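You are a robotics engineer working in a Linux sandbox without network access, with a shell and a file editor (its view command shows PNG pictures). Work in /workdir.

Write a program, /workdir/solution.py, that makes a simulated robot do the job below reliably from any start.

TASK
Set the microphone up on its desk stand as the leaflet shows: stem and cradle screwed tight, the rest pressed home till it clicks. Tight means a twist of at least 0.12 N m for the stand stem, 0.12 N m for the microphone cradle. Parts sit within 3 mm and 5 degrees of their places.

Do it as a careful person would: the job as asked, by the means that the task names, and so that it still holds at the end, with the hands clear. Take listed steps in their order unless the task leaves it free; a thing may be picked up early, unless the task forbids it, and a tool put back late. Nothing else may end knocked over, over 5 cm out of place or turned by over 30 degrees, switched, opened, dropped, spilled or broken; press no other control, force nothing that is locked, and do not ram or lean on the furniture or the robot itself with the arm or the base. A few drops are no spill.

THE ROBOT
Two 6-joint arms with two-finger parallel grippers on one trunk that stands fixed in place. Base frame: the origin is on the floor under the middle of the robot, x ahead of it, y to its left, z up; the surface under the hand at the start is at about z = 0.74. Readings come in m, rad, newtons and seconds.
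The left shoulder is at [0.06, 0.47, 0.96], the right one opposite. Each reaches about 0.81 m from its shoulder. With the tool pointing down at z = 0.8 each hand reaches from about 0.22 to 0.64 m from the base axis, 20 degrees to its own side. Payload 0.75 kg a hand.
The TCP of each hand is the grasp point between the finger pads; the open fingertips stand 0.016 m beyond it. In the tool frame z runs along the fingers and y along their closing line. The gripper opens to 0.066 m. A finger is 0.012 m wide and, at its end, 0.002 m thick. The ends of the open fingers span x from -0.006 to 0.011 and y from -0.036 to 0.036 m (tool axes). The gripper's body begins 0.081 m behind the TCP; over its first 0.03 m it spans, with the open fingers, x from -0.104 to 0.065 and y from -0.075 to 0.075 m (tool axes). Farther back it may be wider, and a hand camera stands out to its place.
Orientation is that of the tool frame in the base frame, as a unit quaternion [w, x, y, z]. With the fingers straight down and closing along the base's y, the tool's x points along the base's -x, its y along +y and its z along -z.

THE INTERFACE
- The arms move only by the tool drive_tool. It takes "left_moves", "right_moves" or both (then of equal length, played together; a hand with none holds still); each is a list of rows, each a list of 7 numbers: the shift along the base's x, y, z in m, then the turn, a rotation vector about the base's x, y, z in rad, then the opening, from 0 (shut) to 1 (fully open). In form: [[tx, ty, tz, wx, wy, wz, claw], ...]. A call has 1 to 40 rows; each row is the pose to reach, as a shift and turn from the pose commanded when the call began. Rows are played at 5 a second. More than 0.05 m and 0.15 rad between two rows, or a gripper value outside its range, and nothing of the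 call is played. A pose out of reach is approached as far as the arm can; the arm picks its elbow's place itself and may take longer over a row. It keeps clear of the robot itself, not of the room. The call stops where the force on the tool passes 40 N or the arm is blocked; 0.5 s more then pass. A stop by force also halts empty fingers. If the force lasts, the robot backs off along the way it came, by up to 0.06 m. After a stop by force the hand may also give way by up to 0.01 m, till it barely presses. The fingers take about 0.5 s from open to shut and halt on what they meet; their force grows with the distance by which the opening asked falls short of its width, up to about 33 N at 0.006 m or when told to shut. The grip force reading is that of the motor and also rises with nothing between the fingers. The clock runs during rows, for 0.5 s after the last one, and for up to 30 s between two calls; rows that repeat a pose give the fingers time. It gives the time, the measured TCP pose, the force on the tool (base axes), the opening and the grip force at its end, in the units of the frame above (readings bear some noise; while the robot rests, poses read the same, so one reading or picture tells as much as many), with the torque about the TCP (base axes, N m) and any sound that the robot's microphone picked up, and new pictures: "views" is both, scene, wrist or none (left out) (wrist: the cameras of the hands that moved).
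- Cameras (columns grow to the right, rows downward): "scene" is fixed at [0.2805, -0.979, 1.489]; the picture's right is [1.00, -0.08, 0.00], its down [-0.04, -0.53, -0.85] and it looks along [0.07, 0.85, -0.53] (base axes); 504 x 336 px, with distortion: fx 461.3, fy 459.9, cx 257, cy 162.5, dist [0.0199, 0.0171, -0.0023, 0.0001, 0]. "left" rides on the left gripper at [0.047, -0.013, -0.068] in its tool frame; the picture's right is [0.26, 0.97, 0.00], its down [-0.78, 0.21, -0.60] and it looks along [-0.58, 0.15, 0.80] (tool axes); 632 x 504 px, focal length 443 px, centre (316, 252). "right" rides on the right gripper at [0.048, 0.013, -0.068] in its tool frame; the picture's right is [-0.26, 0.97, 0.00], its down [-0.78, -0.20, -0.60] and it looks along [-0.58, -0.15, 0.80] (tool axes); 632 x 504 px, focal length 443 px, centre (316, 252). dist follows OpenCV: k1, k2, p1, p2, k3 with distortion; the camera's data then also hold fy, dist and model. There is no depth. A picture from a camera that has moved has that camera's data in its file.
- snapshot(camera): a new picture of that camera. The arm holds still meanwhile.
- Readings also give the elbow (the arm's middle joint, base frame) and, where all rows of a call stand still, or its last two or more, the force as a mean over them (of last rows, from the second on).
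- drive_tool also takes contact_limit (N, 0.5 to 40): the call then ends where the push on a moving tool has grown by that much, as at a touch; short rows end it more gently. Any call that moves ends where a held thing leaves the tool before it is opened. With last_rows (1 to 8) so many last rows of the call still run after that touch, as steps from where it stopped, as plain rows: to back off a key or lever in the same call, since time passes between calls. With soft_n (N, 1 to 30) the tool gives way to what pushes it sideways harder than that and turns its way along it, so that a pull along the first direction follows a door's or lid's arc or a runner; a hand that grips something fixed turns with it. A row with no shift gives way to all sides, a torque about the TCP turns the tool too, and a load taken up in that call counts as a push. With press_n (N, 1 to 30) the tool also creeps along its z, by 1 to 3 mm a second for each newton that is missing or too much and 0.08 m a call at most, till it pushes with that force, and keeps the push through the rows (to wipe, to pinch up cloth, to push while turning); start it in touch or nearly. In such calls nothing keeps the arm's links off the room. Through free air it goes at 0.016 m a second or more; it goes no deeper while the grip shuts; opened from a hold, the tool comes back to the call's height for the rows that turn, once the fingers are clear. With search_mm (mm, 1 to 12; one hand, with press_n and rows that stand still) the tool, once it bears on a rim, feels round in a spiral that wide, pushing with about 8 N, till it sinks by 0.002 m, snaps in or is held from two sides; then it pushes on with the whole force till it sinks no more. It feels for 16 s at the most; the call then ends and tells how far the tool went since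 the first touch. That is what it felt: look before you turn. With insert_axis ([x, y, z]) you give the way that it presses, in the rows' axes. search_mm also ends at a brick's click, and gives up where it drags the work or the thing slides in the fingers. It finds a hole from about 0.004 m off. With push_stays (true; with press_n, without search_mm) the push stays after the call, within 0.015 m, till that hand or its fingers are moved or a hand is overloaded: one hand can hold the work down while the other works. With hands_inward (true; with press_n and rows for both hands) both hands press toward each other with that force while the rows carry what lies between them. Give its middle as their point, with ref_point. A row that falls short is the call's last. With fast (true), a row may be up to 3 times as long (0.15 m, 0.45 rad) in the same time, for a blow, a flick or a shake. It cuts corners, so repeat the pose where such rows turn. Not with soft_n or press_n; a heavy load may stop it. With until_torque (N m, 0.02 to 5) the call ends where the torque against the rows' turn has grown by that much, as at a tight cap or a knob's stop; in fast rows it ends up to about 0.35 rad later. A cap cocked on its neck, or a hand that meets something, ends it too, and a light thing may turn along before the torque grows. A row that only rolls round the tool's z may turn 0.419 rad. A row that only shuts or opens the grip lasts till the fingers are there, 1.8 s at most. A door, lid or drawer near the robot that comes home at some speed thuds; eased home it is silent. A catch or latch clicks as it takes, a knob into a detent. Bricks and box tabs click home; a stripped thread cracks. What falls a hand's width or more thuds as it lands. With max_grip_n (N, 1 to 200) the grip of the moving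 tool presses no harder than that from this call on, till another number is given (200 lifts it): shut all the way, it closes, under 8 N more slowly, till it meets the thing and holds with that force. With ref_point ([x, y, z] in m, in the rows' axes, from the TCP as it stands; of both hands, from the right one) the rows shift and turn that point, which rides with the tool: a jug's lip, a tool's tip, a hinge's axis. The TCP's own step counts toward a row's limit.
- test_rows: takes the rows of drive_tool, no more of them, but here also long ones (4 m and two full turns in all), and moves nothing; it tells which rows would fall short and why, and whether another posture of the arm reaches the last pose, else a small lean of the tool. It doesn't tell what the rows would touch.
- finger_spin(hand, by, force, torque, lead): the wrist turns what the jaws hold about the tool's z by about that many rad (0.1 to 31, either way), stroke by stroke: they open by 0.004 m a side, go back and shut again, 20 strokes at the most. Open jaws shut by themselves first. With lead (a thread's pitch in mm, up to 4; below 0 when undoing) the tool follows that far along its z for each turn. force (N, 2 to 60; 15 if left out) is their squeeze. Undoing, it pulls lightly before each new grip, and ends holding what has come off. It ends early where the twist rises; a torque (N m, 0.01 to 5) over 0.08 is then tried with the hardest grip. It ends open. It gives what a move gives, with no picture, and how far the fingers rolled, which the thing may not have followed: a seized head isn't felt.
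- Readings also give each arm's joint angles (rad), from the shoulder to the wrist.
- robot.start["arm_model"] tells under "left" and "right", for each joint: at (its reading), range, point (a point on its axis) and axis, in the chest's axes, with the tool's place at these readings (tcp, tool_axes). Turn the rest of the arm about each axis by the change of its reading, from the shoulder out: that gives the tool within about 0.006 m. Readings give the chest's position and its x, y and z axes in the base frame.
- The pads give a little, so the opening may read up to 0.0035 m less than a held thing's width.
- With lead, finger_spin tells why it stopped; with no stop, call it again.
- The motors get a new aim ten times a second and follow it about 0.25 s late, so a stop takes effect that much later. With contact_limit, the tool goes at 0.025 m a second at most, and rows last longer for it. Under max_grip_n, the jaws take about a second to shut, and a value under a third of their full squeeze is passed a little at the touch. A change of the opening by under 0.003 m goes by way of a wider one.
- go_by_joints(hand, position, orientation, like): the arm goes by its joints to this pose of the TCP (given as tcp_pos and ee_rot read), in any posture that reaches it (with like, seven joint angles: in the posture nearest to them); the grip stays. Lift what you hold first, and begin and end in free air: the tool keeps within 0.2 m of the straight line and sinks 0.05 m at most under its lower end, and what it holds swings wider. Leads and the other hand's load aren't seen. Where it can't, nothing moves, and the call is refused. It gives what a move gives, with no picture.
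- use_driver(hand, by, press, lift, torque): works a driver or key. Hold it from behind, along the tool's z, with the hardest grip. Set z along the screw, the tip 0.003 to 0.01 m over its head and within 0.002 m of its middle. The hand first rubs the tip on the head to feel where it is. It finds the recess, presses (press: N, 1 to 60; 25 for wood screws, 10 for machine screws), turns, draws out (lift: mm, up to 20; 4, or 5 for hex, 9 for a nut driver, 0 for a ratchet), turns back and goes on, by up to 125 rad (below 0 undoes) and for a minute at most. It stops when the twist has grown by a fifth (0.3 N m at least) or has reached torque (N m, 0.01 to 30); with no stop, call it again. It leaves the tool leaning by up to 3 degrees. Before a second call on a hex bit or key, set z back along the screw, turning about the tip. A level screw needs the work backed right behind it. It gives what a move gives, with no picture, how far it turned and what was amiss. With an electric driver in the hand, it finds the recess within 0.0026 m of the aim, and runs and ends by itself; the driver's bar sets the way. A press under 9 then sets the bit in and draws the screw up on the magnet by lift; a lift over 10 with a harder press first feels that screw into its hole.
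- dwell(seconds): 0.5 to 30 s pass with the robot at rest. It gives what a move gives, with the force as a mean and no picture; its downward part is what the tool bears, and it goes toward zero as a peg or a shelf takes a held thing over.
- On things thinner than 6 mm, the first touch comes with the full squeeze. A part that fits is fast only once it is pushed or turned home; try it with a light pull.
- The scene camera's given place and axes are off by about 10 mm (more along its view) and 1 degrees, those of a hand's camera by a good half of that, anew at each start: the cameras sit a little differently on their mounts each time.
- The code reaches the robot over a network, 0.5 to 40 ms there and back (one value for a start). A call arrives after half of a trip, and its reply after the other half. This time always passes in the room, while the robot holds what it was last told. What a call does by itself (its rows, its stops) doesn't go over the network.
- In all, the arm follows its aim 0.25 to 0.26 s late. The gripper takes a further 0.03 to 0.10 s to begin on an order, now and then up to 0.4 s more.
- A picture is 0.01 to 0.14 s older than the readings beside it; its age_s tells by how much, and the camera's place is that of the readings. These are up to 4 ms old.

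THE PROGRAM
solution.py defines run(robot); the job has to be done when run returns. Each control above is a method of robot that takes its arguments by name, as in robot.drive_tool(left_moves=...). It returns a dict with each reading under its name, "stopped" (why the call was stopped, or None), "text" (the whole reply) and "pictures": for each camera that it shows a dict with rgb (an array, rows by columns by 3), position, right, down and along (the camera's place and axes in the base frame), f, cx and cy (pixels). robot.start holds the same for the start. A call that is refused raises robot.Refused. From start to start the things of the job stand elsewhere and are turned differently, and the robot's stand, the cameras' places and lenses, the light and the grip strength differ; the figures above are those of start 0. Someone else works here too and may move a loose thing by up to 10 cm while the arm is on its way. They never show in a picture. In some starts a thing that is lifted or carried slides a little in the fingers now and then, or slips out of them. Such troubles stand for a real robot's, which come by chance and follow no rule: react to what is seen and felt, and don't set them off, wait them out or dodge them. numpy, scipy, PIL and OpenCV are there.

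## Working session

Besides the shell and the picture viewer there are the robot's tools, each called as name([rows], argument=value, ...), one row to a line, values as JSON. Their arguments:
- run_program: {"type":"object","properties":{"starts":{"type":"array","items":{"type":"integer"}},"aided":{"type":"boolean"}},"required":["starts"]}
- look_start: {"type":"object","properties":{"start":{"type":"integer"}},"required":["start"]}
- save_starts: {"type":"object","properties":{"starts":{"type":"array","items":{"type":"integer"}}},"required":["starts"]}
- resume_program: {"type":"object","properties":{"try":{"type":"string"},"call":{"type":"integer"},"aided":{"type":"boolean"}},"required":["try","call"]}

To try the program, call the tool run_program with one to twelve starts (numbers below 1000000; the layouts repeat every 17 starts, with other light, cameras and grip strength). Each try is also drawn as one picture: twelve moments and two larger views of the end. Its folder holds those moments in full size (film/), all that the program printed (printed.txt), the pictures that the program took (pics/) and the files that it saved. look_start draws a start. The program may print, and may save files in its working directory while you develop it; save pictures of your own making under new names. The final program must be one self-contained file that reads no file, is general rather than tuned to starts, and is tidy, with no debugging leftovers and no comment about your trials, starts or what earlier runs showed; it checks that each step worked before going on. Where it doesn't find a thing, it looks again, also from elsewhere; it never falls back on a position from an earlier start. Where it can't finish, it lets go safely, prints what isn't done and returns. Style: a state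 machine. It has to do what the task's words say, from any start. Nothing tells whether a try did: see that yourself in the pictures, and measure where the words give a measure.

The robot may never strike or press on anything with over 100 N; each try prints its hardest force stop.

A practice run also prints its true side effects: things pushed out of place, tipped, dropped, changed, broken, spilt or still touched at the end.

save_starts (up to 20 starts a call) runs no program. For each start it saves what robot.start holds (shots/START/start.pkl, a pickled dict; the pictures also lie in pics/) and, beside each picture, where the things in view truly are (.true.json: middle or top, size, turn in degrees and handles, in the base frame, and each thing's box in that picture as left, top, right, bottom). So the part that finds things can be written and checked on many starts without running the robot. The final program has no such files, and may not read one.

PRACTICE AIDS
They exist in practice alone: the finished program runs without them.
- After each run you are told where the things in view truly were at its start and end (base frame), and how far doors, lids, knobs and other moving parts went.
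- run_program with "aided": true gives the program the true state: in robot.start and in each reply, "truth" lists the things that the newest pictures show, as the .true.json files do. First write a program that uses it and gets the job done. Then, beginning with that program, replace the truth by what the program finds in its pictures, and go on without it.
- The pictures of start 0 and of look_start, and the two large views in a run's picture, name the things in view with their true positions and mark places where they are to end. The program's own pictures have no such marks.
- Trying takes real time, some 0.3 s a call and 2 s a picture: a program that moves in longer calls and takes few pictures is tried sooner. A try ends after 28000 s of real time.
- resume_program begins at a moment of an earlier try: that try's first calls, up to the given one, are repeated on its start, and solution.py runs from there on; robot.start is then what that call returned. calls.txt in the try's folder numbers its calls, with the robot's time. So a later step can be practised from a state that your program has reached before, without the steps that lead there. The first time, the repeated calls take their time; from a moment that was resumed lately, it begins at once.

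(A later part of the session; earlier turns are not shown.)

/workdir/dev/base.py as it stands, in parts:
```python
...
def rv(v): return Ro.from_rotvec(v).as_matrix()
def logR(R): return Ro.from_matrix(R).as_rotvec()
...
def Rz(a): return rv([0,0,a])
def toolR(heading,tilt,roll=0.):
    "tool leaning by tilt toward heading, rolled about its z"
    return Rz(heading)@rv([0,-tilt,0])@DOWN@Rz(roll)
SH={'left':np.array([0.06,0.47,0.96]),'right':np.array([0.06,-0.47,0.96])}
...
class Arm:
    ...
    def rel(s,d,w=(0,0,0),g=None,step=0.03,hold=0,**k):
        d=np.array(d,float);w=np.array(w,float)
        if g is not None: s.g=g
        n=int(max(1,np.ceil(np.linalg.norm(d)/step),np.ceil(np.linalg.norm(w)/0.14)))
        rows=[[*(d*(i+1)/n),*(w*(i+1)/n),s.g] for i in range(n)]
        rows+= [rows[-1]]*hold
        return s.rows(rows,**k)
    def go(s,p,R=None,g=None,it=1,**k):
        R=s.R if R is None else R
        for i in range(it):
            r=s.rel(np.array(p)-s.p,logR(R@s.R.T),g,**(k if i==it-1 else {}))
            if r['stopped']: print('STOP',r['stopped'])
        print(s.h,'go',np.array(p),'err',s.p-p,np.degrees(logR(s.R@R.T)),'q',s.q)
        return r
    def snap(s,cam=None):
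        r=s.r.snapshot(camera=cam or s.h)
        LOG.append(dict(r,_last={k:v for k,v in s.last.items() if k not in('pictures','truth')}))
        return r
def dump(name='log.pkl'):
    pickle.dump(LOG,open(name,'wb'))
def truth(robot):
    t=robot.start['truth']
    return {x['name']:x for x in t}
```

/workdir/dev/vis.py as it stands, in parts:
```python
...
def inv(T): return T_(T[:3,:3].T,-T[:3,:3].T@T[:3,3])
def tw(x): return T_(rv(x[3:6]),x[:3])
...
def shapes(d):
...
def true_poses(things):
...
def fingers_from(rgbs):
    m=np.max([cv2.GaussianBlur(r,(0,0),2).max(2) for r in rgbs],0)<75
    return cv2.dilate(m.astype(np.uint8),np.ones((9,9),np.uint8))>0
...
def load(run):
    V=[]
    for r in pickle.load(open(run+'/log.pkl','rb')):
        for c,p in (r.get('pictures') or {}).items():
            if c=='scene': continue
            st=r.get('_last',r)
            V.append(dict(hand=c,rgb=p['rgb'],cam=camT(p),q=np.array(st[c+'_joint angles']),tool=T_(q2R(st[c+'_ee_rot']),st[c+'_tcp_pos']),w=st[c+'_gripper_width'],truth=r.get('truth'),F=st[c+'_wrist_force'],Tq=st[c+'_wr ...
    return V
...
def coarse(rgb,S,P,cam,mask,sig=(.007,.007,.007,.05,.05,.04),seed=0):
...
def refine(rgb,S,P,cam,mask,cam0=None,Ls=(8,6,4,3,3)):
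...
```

View /workdir/m1.png

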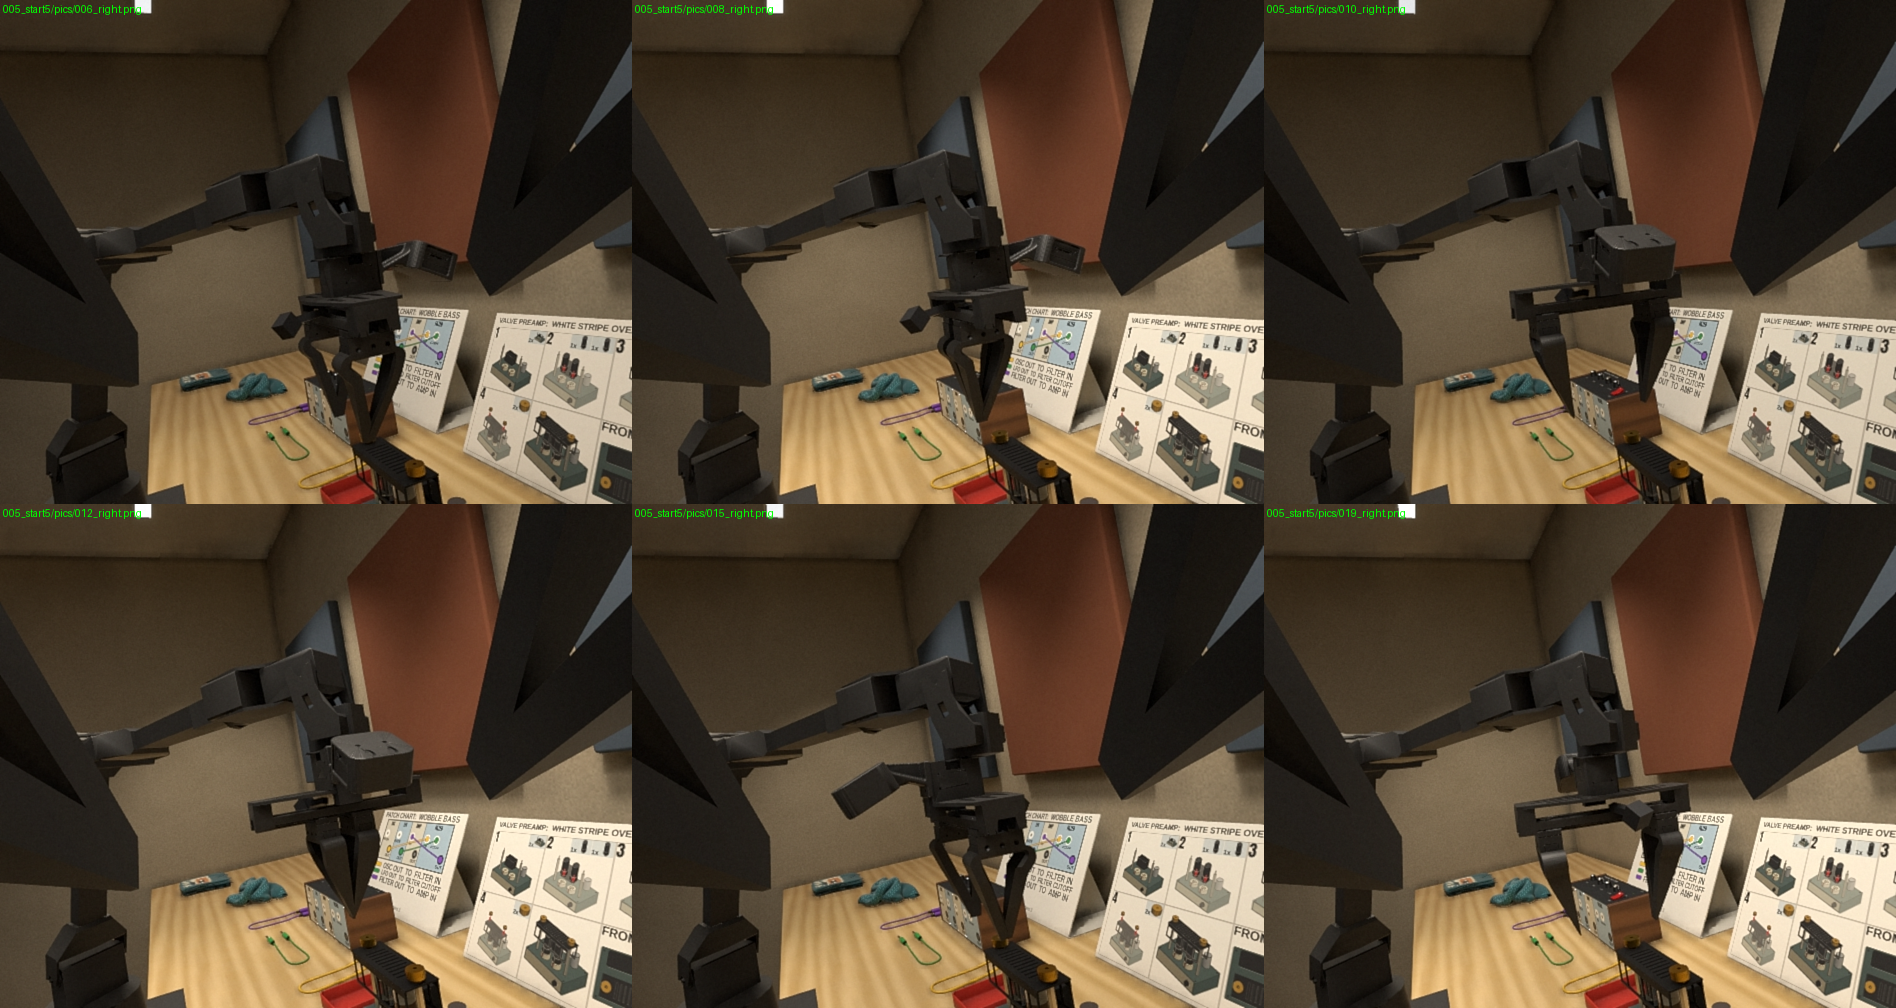

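View /workdir/m2.png

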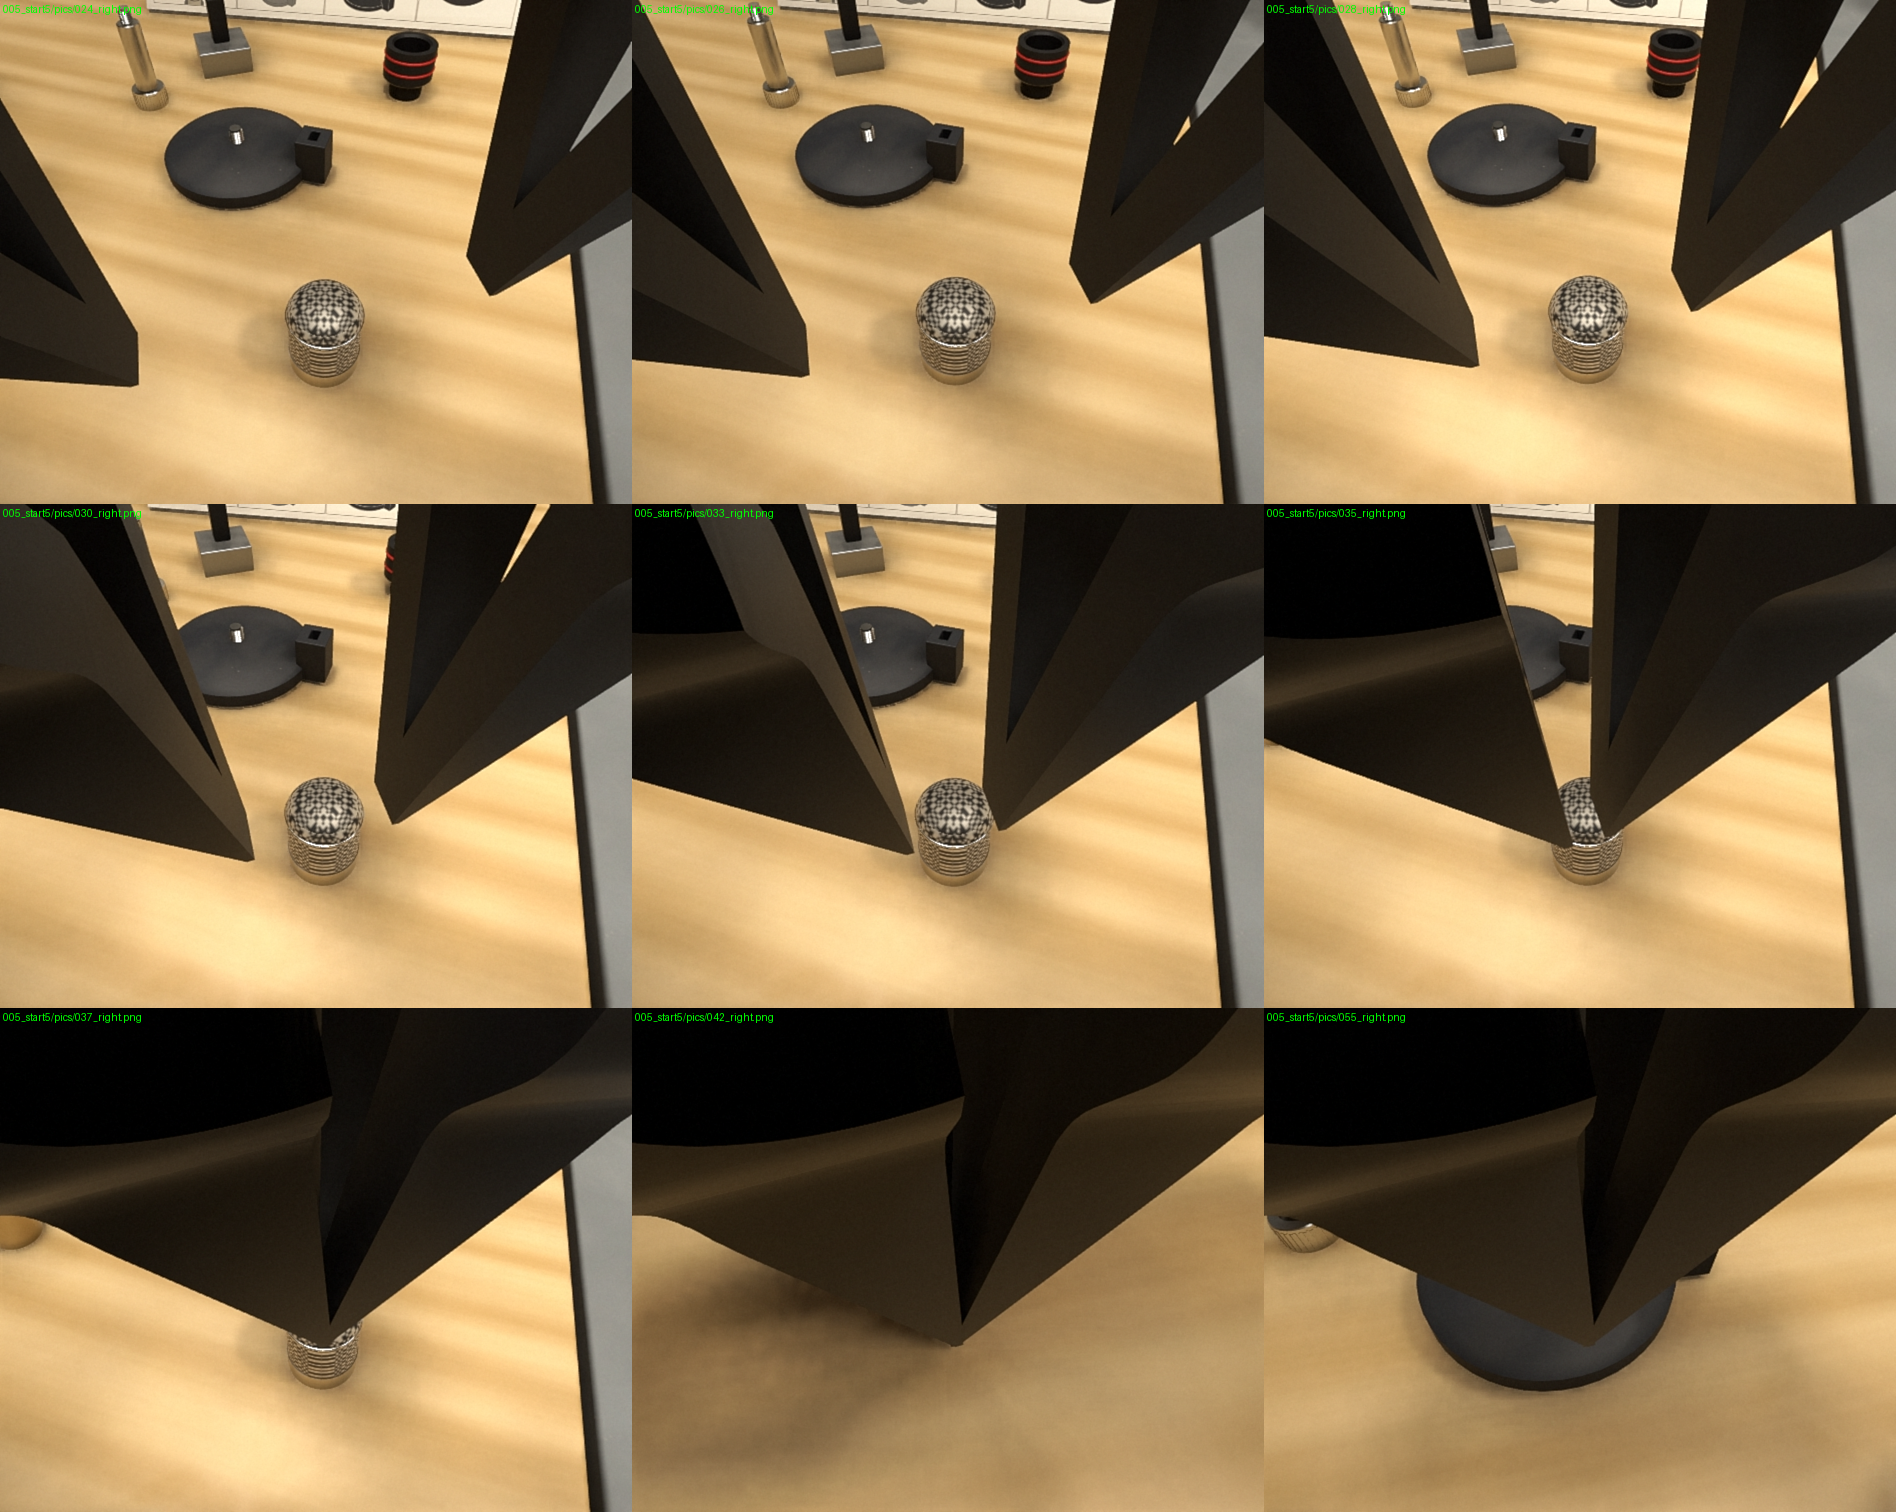

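```bash
cd /workdir; cat > dev/kin.py <<'E'
SIDE={'left':1.,'right':-1.}
def fk(h,q):
    s=-SIDE[h];R=np.eye(3);p=SH[h].copy();P=[];A=[]
    for ax,a,step in zip(((0,0,s),(0,1,0),(0,1,0),(0,0,s),(0,1,0),(0,0,s)),q,((0,0,0),(.05955,0,.3),(0,0,.2),(0,0,.1),(0,0,.1047),(0,0,.095))):
        P.append(p);A.append(R@ax);R=R@cv2.Rodrigues(np.array(ax,float)*a)[0];p=p+R@step
    T=np.eye(4);T[:3,:3]=R;T[:3,3]=p
    return T,np.array(P),np.array(A)
def ik(h,p,R):
    s=-SIDE[h];w=p-.1997*R[:,2]-SH[h];a=np.arctan2(w[1],w[0]);r=np.hypot(w[0],w[1]);d=np.hypot(r,w[2]);L=np.hypot(.05955,.3);o=np.arctan2(.05955,.3)
    if d>L+.3-.002: return None
    e=np.arccos((d*d-L*L-.09)/(2*L*.3));q2=np.arctan2(r,w[2])-np.arctan2(.3*np.sin(e),L+.3*np.cos(e))-o;q3=e+o
    M=(Rz(a)@rv([0,q2+q3,0])).T@R
    q5=np.arccos(np.clip(M[2,2],-1,1));q4=np.arctan2(M[1,2],M[0,2]);q6=np.arctan2(M[2,1],-M[2,0])
    return np.array([s*a,q2,q3,s*q4,q5,s*q6])
E
cat > dev/e4.py <<'E'
def run(robot):
    T=truth(robot);b=np.array(T['stand base']['centre']);sh=np.array(T['pop shield']['centre'])
    rng=np.random.default_rng(int(robot.start['left_tcp_pos'][0]*1e4))
    arms={h:Arm(robot,h) for h in SH}
    def park(h): arms[h].go([0.22,SIDE[h]*0.42,1.12],toolR(-SIDE[h]*.3,0))
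    def clear(h,p,R):
        q=ik(h,p,R)
        if q is None or q[4]<.45 or q[4]>2.05 or abs(q[3])>1.3 or abs(q[5])>2.8 or q[2]<.35: return False
        _,P,_=fk(h,q)
        pts=np.vstack([p+np.array([[0,0,0],[-.09,0,-.11],[.05,0,-.07],[0,.06,-.08],[0,-.06,-.08],[0,0,-.15],[0,0,-.05]])@R.T,P[3:5],(P[2]+P[3])/2])
        near=np.hypot(*(pts[:,:2]-sh[:2]).T)<.12
        return pts[:,2].min()>.905 and not (near&(pts[:,2]<1.05)).any() and pts[:,0].max()<.62 and not ((pts[:,1]>b[1]+.33)&(pts[:,2]<.96)).any()
    park('left')
    for h in('right','left'):
        A=arms[h];n=0;tries=0
        hd=np.arctan2(*(b-SH[h])[1::-1])
        if h=='left': A.go([0.3,0.2,1.1],toolR(hd,0.1))
        while n<32 and tries<30000:
            tries+=1
            R=toolR(hd+rng.uniform(-.9,.9),rng.uniform(-.25,.7) if rng.random()<.7 else 0,rng.normal()*.9)
            al=R@(np.array([-0.576,0.153*SIDE[h],0.803])+rng.normal(size=3)*.1)
            p=b-rng.uniform(.22,.42)*al/np.linalg.norm(al)-R@np.array([0.0475,-0.0127*SIDE[h],-0.0685])
            w=logR(R@A.R.T)
            if all(clear(h,A.p+(p-A.p)*t,rv(w*t)@A.R) for t in np.linspace(1,.15 if n else .5,12)) and (p-A.p)@(p-A.p)<.09:
                A.rel(p-A.p,w,hold=2);A.snap();n+=1
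        print(h,n)
        A.rel([0,0,max(0,1.07-A.p[2])*.7]);park(h)
    dump()
E
cat dev/base.py dev/kin.py dev/e4.py > solution.py
```

```text
(no output)
```

run_program(starts=[7,8,11,13], aided=true)

```text
start 7: the program ran to its end; ended at 157 s after 134 calls; force stops 0; side effects: none; picture: runs/006_start7/film.png
truly, at the start (base frame, m): stand stem middle [0.496, -0.196, 0.78], turned 165.0 degrees; microphone cradle middle [0.523, 0.114, 0.763], turned 15.0 degrees; microphone body middle [0.335, 0.076, 0.799], turned -157.0 degrees; mesh grille middle [0.315, -0.097, 0.766], turned -105.0 degrees; pop shield middle [0.414, 0.107, 0.869], turned -31.0 degrees; new valve middle [0.45, 0.27, 0.791], turned -90.0 degrees; shield holder middle [0.414, 0.107, 0.752], turned -31.0 degrees; stand base middle [0.44, -0.028, 0.758], turned -90.0 degrees; valve holder middle [0.45, 0.27, 0.751], turned -90.0 degrees; valve guard middle [0.456, 0.445, 0.859], turned -90.0 degrees; milky valve middle [0.456, 0.419, 0.828], turned -90.0 degrees; preamp gain knob middle [0.413, 0.381, 0.764], turned to -140.0 degrees (shut -140.0, open 140.0); cassette album middle [0.435, -0.385, 0.774], turned -22.0 degrees; valve middle [0.456, 0.471, 0.828], turned -90.0 degrees; brown mailer left inner wall middle [0.265, -0.423, 0.741], turned to 0.0 degrees (shut 90.0, open 0.0); valve preamp middle [0.48, 0.445, 0.817], turned -90.0 degrees
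truly, at the end (base frame, m): stand stem middle [0.496, -0.196, 0.78], turned 165.0 degrees; microphone cradle middle [0.523, 0.114, 0.763], turned 15.0 degrees; microphone body middle [0.335, 0.076, 0.799], turned -157.0 degrees; mesh grille middle [0.315, -0.097, 0.766], turned -105.0 degrees; pop shield middle [0.414, 0.107, 0.869], turned -31.0 degrees; valve guard middle [0.456, 0.445, 0.859], turned -90.0 degrees; milky valve middle [0.456, 0.419, 0.828], turned -90.0 degrees; brown mailer left inner wall middle [0.265, -0.423, 0.741], turned to 0.0 degrees (shut 90.0, open 0.0); brown mailer left wall top middle [0.265, -0.463, 0.741], turned to 0.0 degrees (shut 90.0, open 0.0); brown mailer left outer wall middle [0.265, -0.504, 0.741], turned to -0.0 degrees (shut 90.0, open 0.0); preamp gain knob middle [0.413, 0.381, 0.764], turned to -140.0 degrees (shut -140.0, open 140.0); cassette album middle [0.435, -0.385, 0.774], turned -22.0 degrees; brown mailer left back ear middle [0.358, -0.52, 0.741], turned to 0.0 degrees (shut 90.0, open 0.0); new valve middle [0.45, 0.27, 0.791], turned -90.0 degrees; valve preamp middle [0.48, 0.445, 0.817], turned -90.0 degrees; brown mailer middle [0.265, -0.63, 0.741], turned -90.0 degrees
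truly, parts that move: preamp gain knob turns from -140 (shut) to 140 (open) degrees: -140 at the start, -140 to -140 on the way, -140 at the end; brown mailer left inner wall turns from 90 (shut) to 0 (open) degrees: 0 at the start, 0 to 0 on the way, 0 at the end; brown mailer left wall top turns from 90 (shut) to 0 (open) degrees: 0 at the start, 0 to 0 on the way, 0 at the end; brown mailer left outer wall turns from 90 (shut) to 0 (open) degrees: -0 at the start, -0 to -0 on the way, -0 at the end; brown mailer left back ear turns from 90 (shut) to 0 (open) degrees: 0 at the start, 0 to 0 on the way, 0 at the end
left go [0.22 0.42 1.12] err [ 0.003  -0.0009  0.0038] [-0.7138 -0.1238 -0.0597] q [ 0.29  -0.595  0.     1.888  0.012  1.843 -0.009]
right 32
right go [ 0.22 -0.42  1.12] err [0.003  0.0003 0.0117] [-0.945  -1.418   0.3036] q [ 0.33  -0.597  0.     1.862 -0.026  1.857  0.016]
left go [0.3 0.2 1.1] err [-0.0067  0.0036 -0.004 ] [0.5507 0.8629 0.482 ] q [ 0.846 -0.068  0.     1.532  0.009  1.595 -0.063]
left 32
left go [0.22 0.42 1.12] err [ 0.002  -0.0016  0.0101] [-1.4384  0.4491  0.0536] q [ 0.278 -0.588  0.     1.864  0.028  1.868 -0.014]

start 8: the program ran to its end; ended at 179 s after 134 calls; force stops 0; side effects: none; picture: runs/006_start8/film.png
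truly, at the start (base frame, m): stand stem middle [0.443, -0.104, 0.78], turned 54.0 degrees; microphone cradle middle [0.339, 0.019, 0.763], turned 153.0 degrees; microphone body middle [0.423, 0.128, 0.799], turned -54.0 degrees; mesh grille middle [0.543, 0.016, 0.766], turned 132.0 degrees; pop shield middle [0.574, 0.101, 0.869], turned -39.0 degrees; new valve middle [0.45, 0.32, 0.791], turned -90.0 degrees; stand base middle [0.44, 0.022, 0.758], turned -90.0 degrees; thumb nut middle [0.456, 0.427, 0.892], turned -90.0 degrees; valve holder middle [0.45, 0.32, 0.751], turned -90.0 degrees; shield holder middle [0.574, 0.101, 0.752], turned -39.0 degrees; preamp gain knob middle [0.413, 0.431, 0.764], turned to -140.0 degrees (shut -140.0, open 140.0); milky valve middle [0.456, 0.469, 0.828], turned -90.0 degrees; valve guard middle [0.456, 0.495, 0.859], turned -90.0 degrees; cassette album middle [0.435, -0.335, 0.774], turned -22.0 degrees
truly, at the end (base frame, m): stand stem middle [0.443, -0.104, 0.78], turned 54.0 degrees; microphone cradle middle [0.339, 0.019, 0.763], turned 153.0 degrees; microphone body middle [0.423, 0.128, 0.799], turned -54.0 degrees; mesh grille middle [0.543, 0.016, 0.766], turned 132.0 degrees; pop shield middle [0.574, 0.101, 0.869], turned -39.0 degrees; thumb nut middle [0.456, 0.427, 0.892], turned -90.0 degrees; valve guard middle [0.456, 0.495, 0.859], turned -90.0 degrees; thumb nut middle [0.456, 0.563, 0.892], turned -90.0 degrees; brown mailer left wall top middle [0.265, -0.413, 0.741], turned to 0.0 degrees (shut 90.0, open 0.0); brown mailer left outer wall middle [0.265, -0.454, 0.741], turned to -0.0 degrees (shut 90.0, open 0.0); milky valve middle [0.456, 0.469, 0.828], turned -90.0 degrees; brown mailer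 left inner wall middle [0.265, -0.373, 0.741], turned to 0.0 degrees (shut 90.0, open 0.0); brown mailer left back ear middle [0.358, -0.47, 0.741], turned to 0.0 degrees (shut 90.0, open 0.0); brown mailer middle [0.265, -0.58, 0.741], turned -90.0 degrees; cassette album middle [0.435, -0.335, 0.774], turned -22.0 degrees; brown mailer back wall middle [0.359, -0.58, 0.741], turned to -0.0 degrees (shut 90.0, open 0.0)
truly, parts that move: preamp gain knob turns from -140 (shut) to 140 (open) degrees: -140 at the start, -140 to -140 on the way, -140 at the end; brown mailer left inner wall turns from 90 (shut) to 0 (open) degrees: 0 at the start, 0 to 0 on the way, 0 at the end; brown mailer left wall top turns from 90 (shut) to 0 (open) degrees: 0 at the start, 0 to 0 on the way, 0 at the end; brown mailer left back ear turns from 90 (shut) to 0 (open) degrees: 0 at the start, 0 to 0 on the way, 0 at the end; brown mailer back wall turns from 90 (shut) to 0 (open) degrees: -0 at the start, -0 to -0 on the way, -0 at the end; brown mailer left outer wall turns from 90 (shut) to 0 (open) degrees: -0 at the start, -0 to -0 on the way, -0 at the end; brown mailer left front ear turns from 90 (shut) to 0 (open) degrees: -0 at the start, -0 to -0 on the way, -0 at the end; brown mailer front wall turns from 90 (shut) to 0 (open) degrees: -0 at the start, -0 to -0 on the way, -0 at the end
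left go [0.22 0.42 1.12] err [ 0.002  -0.0038  0.0053] [-0.8444 -0.22    0.0536] q [ 0.305 -0.595  0.     1.885  0.014  1.845  0.01 ]
right 32
right go [ 0.22 -0.42  1.12] err [0.0046 0.0007 0.0044] [ 0.4702 -0.0448  0.0597] q [ 0.291 -0.588  0.     1.885  0.007  1.843 -0.009]
left go [0.3 0.2 1.1] err [-0.0047  0.0065 -0.0045] [0.8047 0.9434 0.2469] q [ 0.84  -0.066  0.     1.532  0.005  1.597 -0.023]
left 32
left go [0.22 0.42 1.12] err [ 0.0046 -0.0031  0.0139] [ 0.4229 -1.8019  0.0535] q [ 0.33  -0.593  0.     1.855 -0.017  1.854  0.026]

start 11: the program ran to its end; ended at 165 s after 134 calls; force stops 0; side effects: none; picture: runs/006_start11/film.png
truly, at the start (base frame, m): stand stem middle [0.336, -0.196, 0.78], turned 71.0 degrees; microphone cradle middle [0.588, -0.213, 0.763], turned -63.0 degrees; microphone body middle [0.444, -0.204, 0.799], turned -64.0 degrees; mesh grille middle [0.575, 0.025, 0.766], turned -119.0 degrees; pop shield middle [0.447, 0.076, 0.869], turned -7.0 degrees; shield holder middle [0.447, 0.076, 0.752], turned -7.0 degrees; new valve middle [0.45, 0.22, 0.791], turned -90.0 degrees; stand base middle [0.44, -0.078, 0.758], turned -90.0 degrees; valve holder middle [0.45, 0.22, 0.751], turned -90.0 degrees; milky valve middle [0.456, 0.369, 0.828], turned -90.0 degrees; preamp gain knob middle [0.413, 0.331, 0.764], turned to -140.0 degrees (shut -140.0, open 140.0); valve guard middle [0.456, 0.395, 0.859], turned -90.0 degrees; cassette album middle [0.435, -0.435, 0.774], turned -22.0 degrees; valve middle [0.456, 0.421, 0.828], turned -90.0 degrees
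truly, at the end (base frame, m): stand stem middle [0.336, -0.196, 0.78], turned 71.0 degrees; microphone cradle middle [0.588, -0.213, 0.763], turned -63.0 degrees; microphone body middle [0.444, -0.204, 0.799], turned -64.0 degrees; mesh grille middle [0.575, 0.025, 0.766], turned -119.0 degrees; pop shield middle [0.447, 0.076, 0.869], turned -7.0 degrees; thumb nut middle [0.456, 0.463, 0.892], turned -90.0 degrees; valve guard middle [0.456, 0.395, 0.859], turned -90.0 degrees; brown mailer left inner wall middle [0.265, -0.473, 0.741], turned to 0.0 degrees (shut 90.0, open 0.0); brown mailer left wall top middle [0.265, -0.513, 0.741], turned to 0.0 degrees (shut 90.0, open 0.0); brown mailer left outer wall middle [0.265, -0.554, 0.741], turned to -0.0 degrees (shut 90.0, open 0.0); cassette album middle [0.435, -0.435, 0.774], turned -22.0 degrees; brown mailer left back ear middle [0.358, -0.57, 0.741], turned to 0.0 degrees (shut 90.0, open 0.0)
truly, parts that move: preamp gain knob turns from -140 (shut) to 140 (open) degrees: -140 at the start, -140 to -140 on the way, -140 at the end; brown mailer left inner wall turns from 90 (shut) to 0 (open) degrees: 0 at the start, 0 to 0 on the way, 0 at the end; brown mailer left wall top turns from 90 (shut) to 0 (open) degrees: 0 at the start, 0 to 0 on the way, 0 at the end; brown mailer left lid wing turns from 90 (shut) to 0 (open) degrees: 0 at the start, 0 to 0 on the way, 0 at the end; brown mailer left back ear turns from 90 (shut) to 0 (open) degrees: 0 at the start, 0 to 0 on the way, 0 at the end; brown mailer left outer wall turns from 90 (shut) to 0 (open) degrees: -0 at the start, -0 to -0 on the way, -0 at the end
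left go [0.22 0.42 1.12] err [ 0.0037 -0.0011  0.0106] [-1.1503  0.0579  0.2802] q [ 0.281 -0.586  0.     1.862  0.019  1.862 -0.01 ]
right 32
right go [ 0.22 -0.42  1.12] err [0.0022 0.0021 0.005 ] [-1.0883  0.2991  0.5301] q [ 0.33  -0.585  0.     1.88  -0.017  1.859  0.016]
left go [0.3 0.2 1.1] err [-0.0048  0.0044 -0.0059] [ 0.6117  0.621  -0.0822] q [ 0.838 -0.066  0.     1.538  0.012  1.587 -0.127]
left 32
left go [0.22 0.42 1.12] err [0.0027 0.0002 0.0156] [-1.882  -0.1793  0.507 ] q [ 0.264 -0.59   0.     1.847  0.031  1.874 -0.019]

start 13: the program ran to its end; ended at 165 s after 134 calls; force stops 0; side effects: none; picture: runs/006_start13/film.png
truly, at the start (base frame, m): stand stem middle [0.441, -0.124, 0.78], turned -164.0 degrees; microphone cradle middle [0.367, -0.112, 0.763], turned 107.0 degrees; microphone body middle [0.596, -0.134, 0.799], turned -121.0 degrees; mesh grille middle [0.341, 0.177, 0.766], turned 114.0 degrees; pop shield middle [0.501, 0.163, 0.869], turned -22.0 degrees; cassette album middle [0.435, -0.335, 0.774], turned -22.0 degrees; stand base middle [0.44, 0.022, 0.758], turned -90.0 degrees; brown mailer left inner wall middle [0.265, -0.373, 0.741], turned to 0.0 degrees (shut 90.0, open 0.0); brown mailer left wall top middle [0.265, -0.413, 0.741], turned to 0.0 degrees (shut 90.0, open 0.0); new valve middle [0.45, 0.32, 0.791], turned -90.0 degrees; shield holder middle [0.501, 0.163, 0.752], turned -22.0 degrees; brown mailer left outer wall middle [0.265, -0.454, 0.741], turned to -0.0 degrees (shut 90.0, open 0.0); brown mailer left back ear middle [0.358, -0.47, 0.741], turned to 0.0 degrees (shut 90.0, open 0.0); valve holder middle [0.45, 0.32, 0.751], turned -90.0 degrees
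truly, at the end (base frame, m): stand stem middle [0.441, -0.124, 0.78], turned -164.0 degrees; microphone cradle middle [0.367, -0.112, 0.763], turned 107.0 degrees; microphone body middle [0.596, -0.134, 0.799], turned -121.0 degrees; mesh grille middle [0.341, 0.177, 0.766], turned 114.0 degrees; pop shield middle [0.501, 0.163, 0.869], turned -22.0 degrees; brown mailer left wall top middle [0.265, -0.413, 0.741], turned to 0.0 degrees (shut 90.0, open 0.0); brown mailer left outer wall middle [0.265, -0.454, 0.741], turned to -0.0 degrees (shut 90.0, open 0.0); brown mailer left inner wall middle [0.265, -0.373, 0.741], turned to 0.0 degrees (shut 90.0, open 0.0); brown mailer left front ear middle [0.172, -0.47, 0.741], turned to -0.0 degrees (shut 90.0, open 0.0); brown mailer left back ear middle [0.358, -0.47, 0.741], turned to 0.0 degrees (shut 90.0, open 0.0); new valve middle [0.45, 0.32, 0.791], turned -90.0 degrees; brown mailer middle [0.265, -0.58, 0.741], turned -90.0 degrees; brown mailer front wall middle [0.171, -0.58, 0.741], turned to -0.0 degrees (shut 90.0, open 0.0); cassette album middle [0.435, -0.335, 0.774], turned -22.0 degrees; brown mailer back wall middle [0.359, -0.58, 0.741], turned to -0.0 degrees (shut 90.0, open 0.0)
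truly, parts that move: brown mailer left inner wall turns from 90 (shut) to 0 (open) degrees: 0 at the start, 0 to 0 on the way, 0 at the end; brown mailer left wall top turns from 90 (shut) to 0 (open) degrees: 0 at the start, 0 to 0 on the way, 0 at the end; brown mailer left outer wall turns from 90 (shut) to 0 (open) degrees: -0 at the start, -0 to -0 on the way, -0 at the end; brown mailer left back ear turns from 90 (shut) to 0 (open) degrees: 0 at the start, 0 to 0 on the way, 0 at the end; preamp gain knob turns from -140 (shut) to 140 (open) degrees: -140 at the start, -140 to -140 on the way, -140 at the end; brown mailer left lid wing turns from 90 (shut) to 0 (open) degrees: 0 at the start, 0 to 0 on the way, 0 at the end; brown mailer left front ear turns from 90 (shut) to 0 (open) degrees: -0 at the start, -0 to -0 on the way, -0 at the end; brown mailer front wall turns from 90 (shut) to 0 (open) degrees: -0 at the start, -0 to -0 on the way, -0 at the end
left go [0.22 0.42 1.12] err [ 0.0007 -0.0001  0.0062] [-0.8105  0.0066  0.3936] q [ 0.284 -0.599  0.     1.885  0.016  1.854 -0.005]
right 32
right go [ 0.22 -0.42  1.12] err [-0.0003  0.0026  0.0154] [ 1.7407 -0.7802 -0.3936] q [ 0.29  -0.602  0.     1.854  0.024  1.869  0.003]
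left go [0.3 0.2 1.1] err [-0.0036  0.0026 -0.0035] [0.552  0.9285 0.0871] q [ 0.843 -0.058  0.     1.518  0.007  1.599 -0.023]
left 32
left go [0.22 0.42 1.12] err [ 0.0005 -0.0009  0.0158] [-0.9984 -1.2395  0.0536] q [ 0.295 -0.604  0.     1.854  0.012  1.868 -0.002]
```

```bash
cd /workdir; du -sh runs; df -h . | tail -1; cat > dev/t5.py <<'E'
from vis import *
import sys
cv2.setNumThreads(1)
d=pickle.load(open('fit1.pkl','rb'))[1];S=shapes(d)
for s in sys.argv[1:]:
    V=load(f'../runs/006_start{s}');th=sum([v['truth'] for v in V],[]);P=true_poses(th);A=[]
    M={h:fingers_from([v['rgb'] for v in V if v['hand']==h]) for h in('left','right')}
    E={h:[] for h in M}
    for v in V:
        h=v['hand'];v['mask']=M[h];v['P']=P;best=None
        for seed in range(3):
            if len(E[h])>=3:
                c=coarse(v['rgb'],S,P,v['cam']@tw(np.median(E[h],0)),v['mask'],seed=seed,sig=(.004,.004,.004,.025,.025,.02))
            else: c=coarse(v['rgb'],S,P,v['cam'],v['mask'],seed=seed)
            c,obs,H,q=refine(v['rgb'],S,P,c,v['mask'],v['cam'])
            if best is None or q>best[0]: best=(q,c,H)
            if q>.45: break
        v['q_'],v['fit'],v['H']=best;e=inv(v['cam'])@v['fit'];x=np.r_[e[:3,3],logR(e[:3,:3])]
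        if best[0]>.35:E[h].append(x)
        print(s,h,round(best[0],2),x[:3]*1e3,np.degrees(x[3:]),v['q'][[0,1,3,4,5,6]],flush=True);A.append(v)
    pickle.dump(A,open(f'cal{s}.pkl','wb'))
E
cd dev; export OMP_NUM_THREADS=1 OPENBLAS_NUM_THREADS=1; (python3 t5.py 7 8 > o1.txt &  python3 t5.py 11 13 > o2.txt; wait); head -64 o1.txt
```

```text
427M	runs
/dev/vda        252G  1.9G   80G   3% /
7 right 0.49 [-0.4612  0.2983  3.5203] [1.2108 2.857  0.5368] [ 0.841  0.37   1.353  0.061  1.534 -0.169]
7 right 0.47 [-0.8856  2.5072 10.5864] [ 1.645  -1.7314 -1.2632] [ 1.538  0.335  1.677 -0.454  1.054  1.651]
7 right 0.52 [-0.4813  1.5888  4.3529] [2.1961 1.7734 0.3955] [1.023 0.356 1.428 0.007 1.36  0.269]
7 right 0.49 [-0.1775  3.9519  5.6966] [ 2.8358  0.8635 -0.3568] [ 1.023  0.459  1.297 -0.002  1.393  0.724]
7 right 0.45 [ 4.6846 -6.7554  4.9551] [-2.8545  1.6542 -0.0705] [ 0.642  0.661  1.052  0.01   1.463 -1.689]
7 right 0.49 [ 1.5393 -1.2834  3.4595] [0.5201 2.8936 0.7617] [ 0.883  0.127  1.534 -0.017  1.503 -0.452]
7 right 0.5 [ 2.2257 -5.2078  4.2601] [-1.9899  2.4941  0.3641] [ 0.62   0.529  1.108  0.016  1.503 -1.29 ]
7 right 0.46 [ 0.2482 -1.3327  4.4348] [0.5362 2.4637 1.1906] [ 0.759  0.195  1.682  0.014  1.236 -0.419]
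7 right 0.49 [ 1.4074 -2.8788  5.1483] [-0.3517  1.5548  1.5663] [ 0.621 -0.152  2.232  0.042  0.827 -0.829]
7 right 0.48 [-1.857   4.8859  5.5492] [ 2.5421  1.5365 -1.9112] [0.908 0.935 0.314 0.136 2.04  0.815]
7 right 0.53 [-0.2829  0.9881  4.1396] [1.879  1.9223 0.6866] [0.983 0.347 1.475 0.005 1.304 0.113]
7 right 0.48 [ 0.1399 -1.8907  3.8022] [0.6248 2.9413 0.8995] [ 0.902  0.394  1.41  -0.033  1.456 -0.398]
7 right 0.54 [0.5396 2.3842 3.3215] [2.4523 1.8153 0.0789] [ 1.004  0.218  1.422 -0.012  1.513  0.314]
7 right 0.49 [ 1.1308 -0.9067  3.5865] [-2.552   1.2105  0.2193] [ 0.218  0.37   1.543  0.443  1.21  -1.676]
7 right 0.47 [-0.7929 -2.2023  2.7635] [-0.3603  3.6275  0.092 ] [ 0.745  0.515  1.037  0.065  1.824 -0.714]
7 right 0.46 [1.5232 6.488  7.3399] [ 2.668  -0.1858 -2.2307] [ 1.147  0.592  0.864 -0.009  1.702  1.386]
7 right 0.5 [-0.7411  0.6418  3.8813] [1.7008 2.5724 0.4797] [ 0.892  0.504  1.241  0.002  1.503 -0.019]
7 right 0.51 [-0.5672  0.4641  4.0155] [1.6264 2.0627 0.871 ] [ 0.929  0.407  1.456  0.     1.279 -0.019]
7 right 0.49 [-2.8129  4.29    4.181 ] [ 2.5184  2.3074 -1.1094] [0.988 0.757 0.541 0.124 1.95  0.466]
7 right 0.46 [ 3.6255 -5.5737  4.9592] [-2.7254  1.5474  0.0822] [ 0.485  0.518  1.25   0.058  1.372 -1.688]
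7 right 0.5 [-0.4021  1.0131  4.6846] [1.9481 2.0496 0.5493] [ 0.923  0.459  1.33  -0.023  1.375  0.119]
7 right 0.47 [-0.2303 -3.4531  4.7811] [-0.1967  3.3874  0.7647] [ 0.819  0.293  1.473 -0.103  1.546 -0.656]
7 right 0.46 [ 3.8325  4.8326 12.9116] [ 0.472  -2.0876 -1.2153] [ 1.25   0.382  1.477 -0.386  0.913  2.007]
7 right 0.5 [1.0276 3.5119 5.8589] [1.3173 0.0015 0.9374] [ 1.005 -0.093  2.229  0.288  0.576  0.307]
7 right 0.5 [ 2.2328 -3.5671  4.0084] [-2.4492  1.2143  0.3353] [ 0.353  0.403  1.428  0.269  1.192 -1.655]
7 right 0.49 [-0.6141 -2.6169  4.3695] [ 0.3717  3.5722 -0.1055] [ 0.944  0.634  0.771 -0.141  1.909 -0.567]
7 right 0.5 [ 3.2365 -5.1591  5.1925] [-2.4719  2.2471  0.0861] [ 0.642  0.216  1.45   0.01   1.501 -1.475]
7 right 0.5 [ 1.5065 -4.5652  4.2415] [-1.5197  2.8021  0.3796] [ 0.67   0.487  1.063 -0.01   1.578 -1.133]
7 right 0.46 [-0.4315 -1.7618  5.175 ] [0.64   3.2689 0.5293] [ 0.684  0.435  1.274 -0.127  1.618 -0.417]
7 right 0.5 [-0.5315  1.2624  5.1487] [2.0724 1.8198 0.5071] [ 0.908  0.482  1.325 -0.024  1.33   0.195]
7 right 0.52 [-0.5687  2.6385  6.1872] [ 2.7504  0.8732 -0.5527] [ 1.129  0.405  1.204 -0.094  1.459  0.721]
7 right 0.49 [ 0.5979 -1.4628  4.3474] [-0.6825  2.3059  1.3071] [ 0.592  0.18   1.761  0.133  1.141 -0.843]
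7 left 0.43 [ 5.7321 -3.3402 -2.5344] [ 1.8631 -1.0356  0.8415] [ 1.047  0.389  1.258 -0.009  1.494  0.37 ]
7 left 0.43 [ 6.0353 -3.0382 -2.8066] [ 1.9171 -1.0708  0.6848] [1.047 0.342 1.37  0.051 1.374 0.33 ]
7 left 0.42 [ 5.2615 -2.4749 -1.0349] [ 1.6001 -0.4325  1.2535] [ 1.281  0.487  1.061 -0.03   1.417  0.881]
7 left 0.49 [ 4.8723 -3.1719  0.0952] [ 1.3304 -0.3113  1.5245] [ 1.208  0.478  1.082 -0.187  1.491  1.122]
7 left 0.46 [ 6.6377 -1.8039 -1.5463] [ 1.8079 -0.9941  1.356 ] [1.114 0.799 0.447 0.009 1.878 0.642]
7 left 0.44 [ 6.1033 -3.4368 -2.5944] [ 1.8701 -1.166   0.7912] [1.052 0.436 1.23  0.003 1.503 0.312]
7 left 0.46 [ 4.8573 -3.2514 -0.2379] [ 1.347  -0.1606  1.4137] [ 1.253  0.312  1.417 -0.129  1.321  1.089]
7 left 0.45 [ 5.8892 -1.7136 -1.9243] [ 1.883  -0.8376  1.1689] [1.131 0.621 0.859 0.023 1.658 0.649]
7 left 0.43 [ 6.0379 -1.6159 -1.5716] [ 1.7945 -0.7129  1.1668] [1.145 0.66  0.892 0.009 1.581 0.75 ]
7 left 0.46 [ 6.8961 -4.4478 -1.2278] [ 1.7856 -0.3316  1.0353] [ 1.319  0.382  1.599 -0.284  1.107  0.726]
7 left 0.42 [ 5.1157 -1.6952 -0.1244] [ 1.4583 -0.5365  1.5923] [ 1.162  0.97   0.407 -0.023  1.749  1.047]
7 left 0.5 [ 4.7676 -2.5569  0.8854] [0.945  0.109  1.4655] [ 1.314  0.44   1.396 -0.195  1.101  1.375]
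7 left 0.47 [ 7.8265 -5.052   1.6387] [0.6059 0.2974 1.7346] [ 1.518  0.08   2.033 -0.81   0.846  1.562]
7 left 0.5 [ 3.4338 -2.1154  0.8358] [ 0.8311 -0.1508  1.7302] [ 1.236  0.761  0.677 -0.065  1.578  1.515]
7 left 0.48 [ 2.2573 -2.6964  2.3617] [0.1997 0.061  1.5756] [ 1.285  0.752  0.89  -0.173  1.223  1.895]
7 left 0.45 [ 4.915  -1.7568  0.1157] [ 1.1753 -0.4885  1.8367] [1.199 0.913 0.264 0.024 1.943 1.239]
7 left 0.44 [ 5.3474 -1.7666 -0.805 ] [ 1.6665 -0.4845  1.2453] [1.166 0.688 1.04  0.007 1.44  0.894]
7 left 0.45 [ 6.1486 -3.8738 -2.745 ] [ 1.8514 -1.1827  0.6822] [1.105 0.25  1.447 0.021 1.44  0.258]
7 left 0.44 [ 5.4081 -2.7305 -1.5593] [ 1.7489 -0.7375  1.1004] [1.086 0.405 1.243 0.026 1.499 0.663]
7 left 0.52 [ 1.2741 -3.3619  3.7411] [-0.4385 -0.0886  1.4186] [ 1.339  0.496  1.201 -0.435  1.061  2.297]
7 left 0.44 [ 7.8849 -7.1458 -0.953 ] [ 1.6121 -0.129   1.3151] [ 1.428  0.19   1.963 -0.677  0.951  0.874]
7 left 0.52 [ 1.3758 -3.6696  3.5892] [-0.1888 -0.052   1.5902] [ 1.279  0.864  0.763 -0.421  1.248  2.162]
7 left 0.45 [ 5.5168 -2.2981 -2.01  ] [ 1.8264 -0.9306  1.2894] [ 1.094  0.586  0.995 -0.01   1.813  0.609]
7 left 0.48 [ 3.4253 -3.0733  2.8272] [0.1998 0.1724 1.5013] [ 1.353  0.504  1.302 -0.319  1.082  1.815]
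7 left 0.47 [ 5.059  -5.1709 -3.2183] [ 1.4219 -1.4806  0.0586] [ 0.869  0.033  1.918  0.202  1.035 -0.37 ]
7 left 0.47 [ 7.0882 -3.5527  2.0261] [0.4537 0.3143 1.5178] [ 1.4   -0.002  2.145 -0.634  0.681  1.58 ]
7 left 0.41 [ 7.3096 -2.557  -1.3583] [ 1.8    -0.9668  1.0779] [ 1.199  0.733  0.853 -0.002  1.566  0.616]
7 left 0.44 [ 6.3712 -3.8727 -2.6057] [ 1.8378 -1.1621  0.735 ] [1.136 0.412 1.29  0.005 1.457 0.297]
7 left 0.47 [ 5.2074 -3.1129  0.549 ] [ 1.1322 -0.0994  1.4427] [ 1.285  0.403  1.335 -0.161  1.232  1.223]
7 left 0.43 [ 5.245  -1.1817 -0.6284] [ 1.622  -0.5761  1.4532] [1.1   1.005 0.435 0.002 1.696 0.969]
7 left 0.44 [ 5.5548 -1.9469 -1.1232] [ 1.6515 -0.6257  1.3756] [1.131 0.649 0.89  0.003 1.623 0.888]
7 left 0.45 [ 4.9829 -2.3203  0.3478] [1.3431 0.0149 1.4851] [ 1.311  0.571  1.25  -0.122  1.26   1.169]
```

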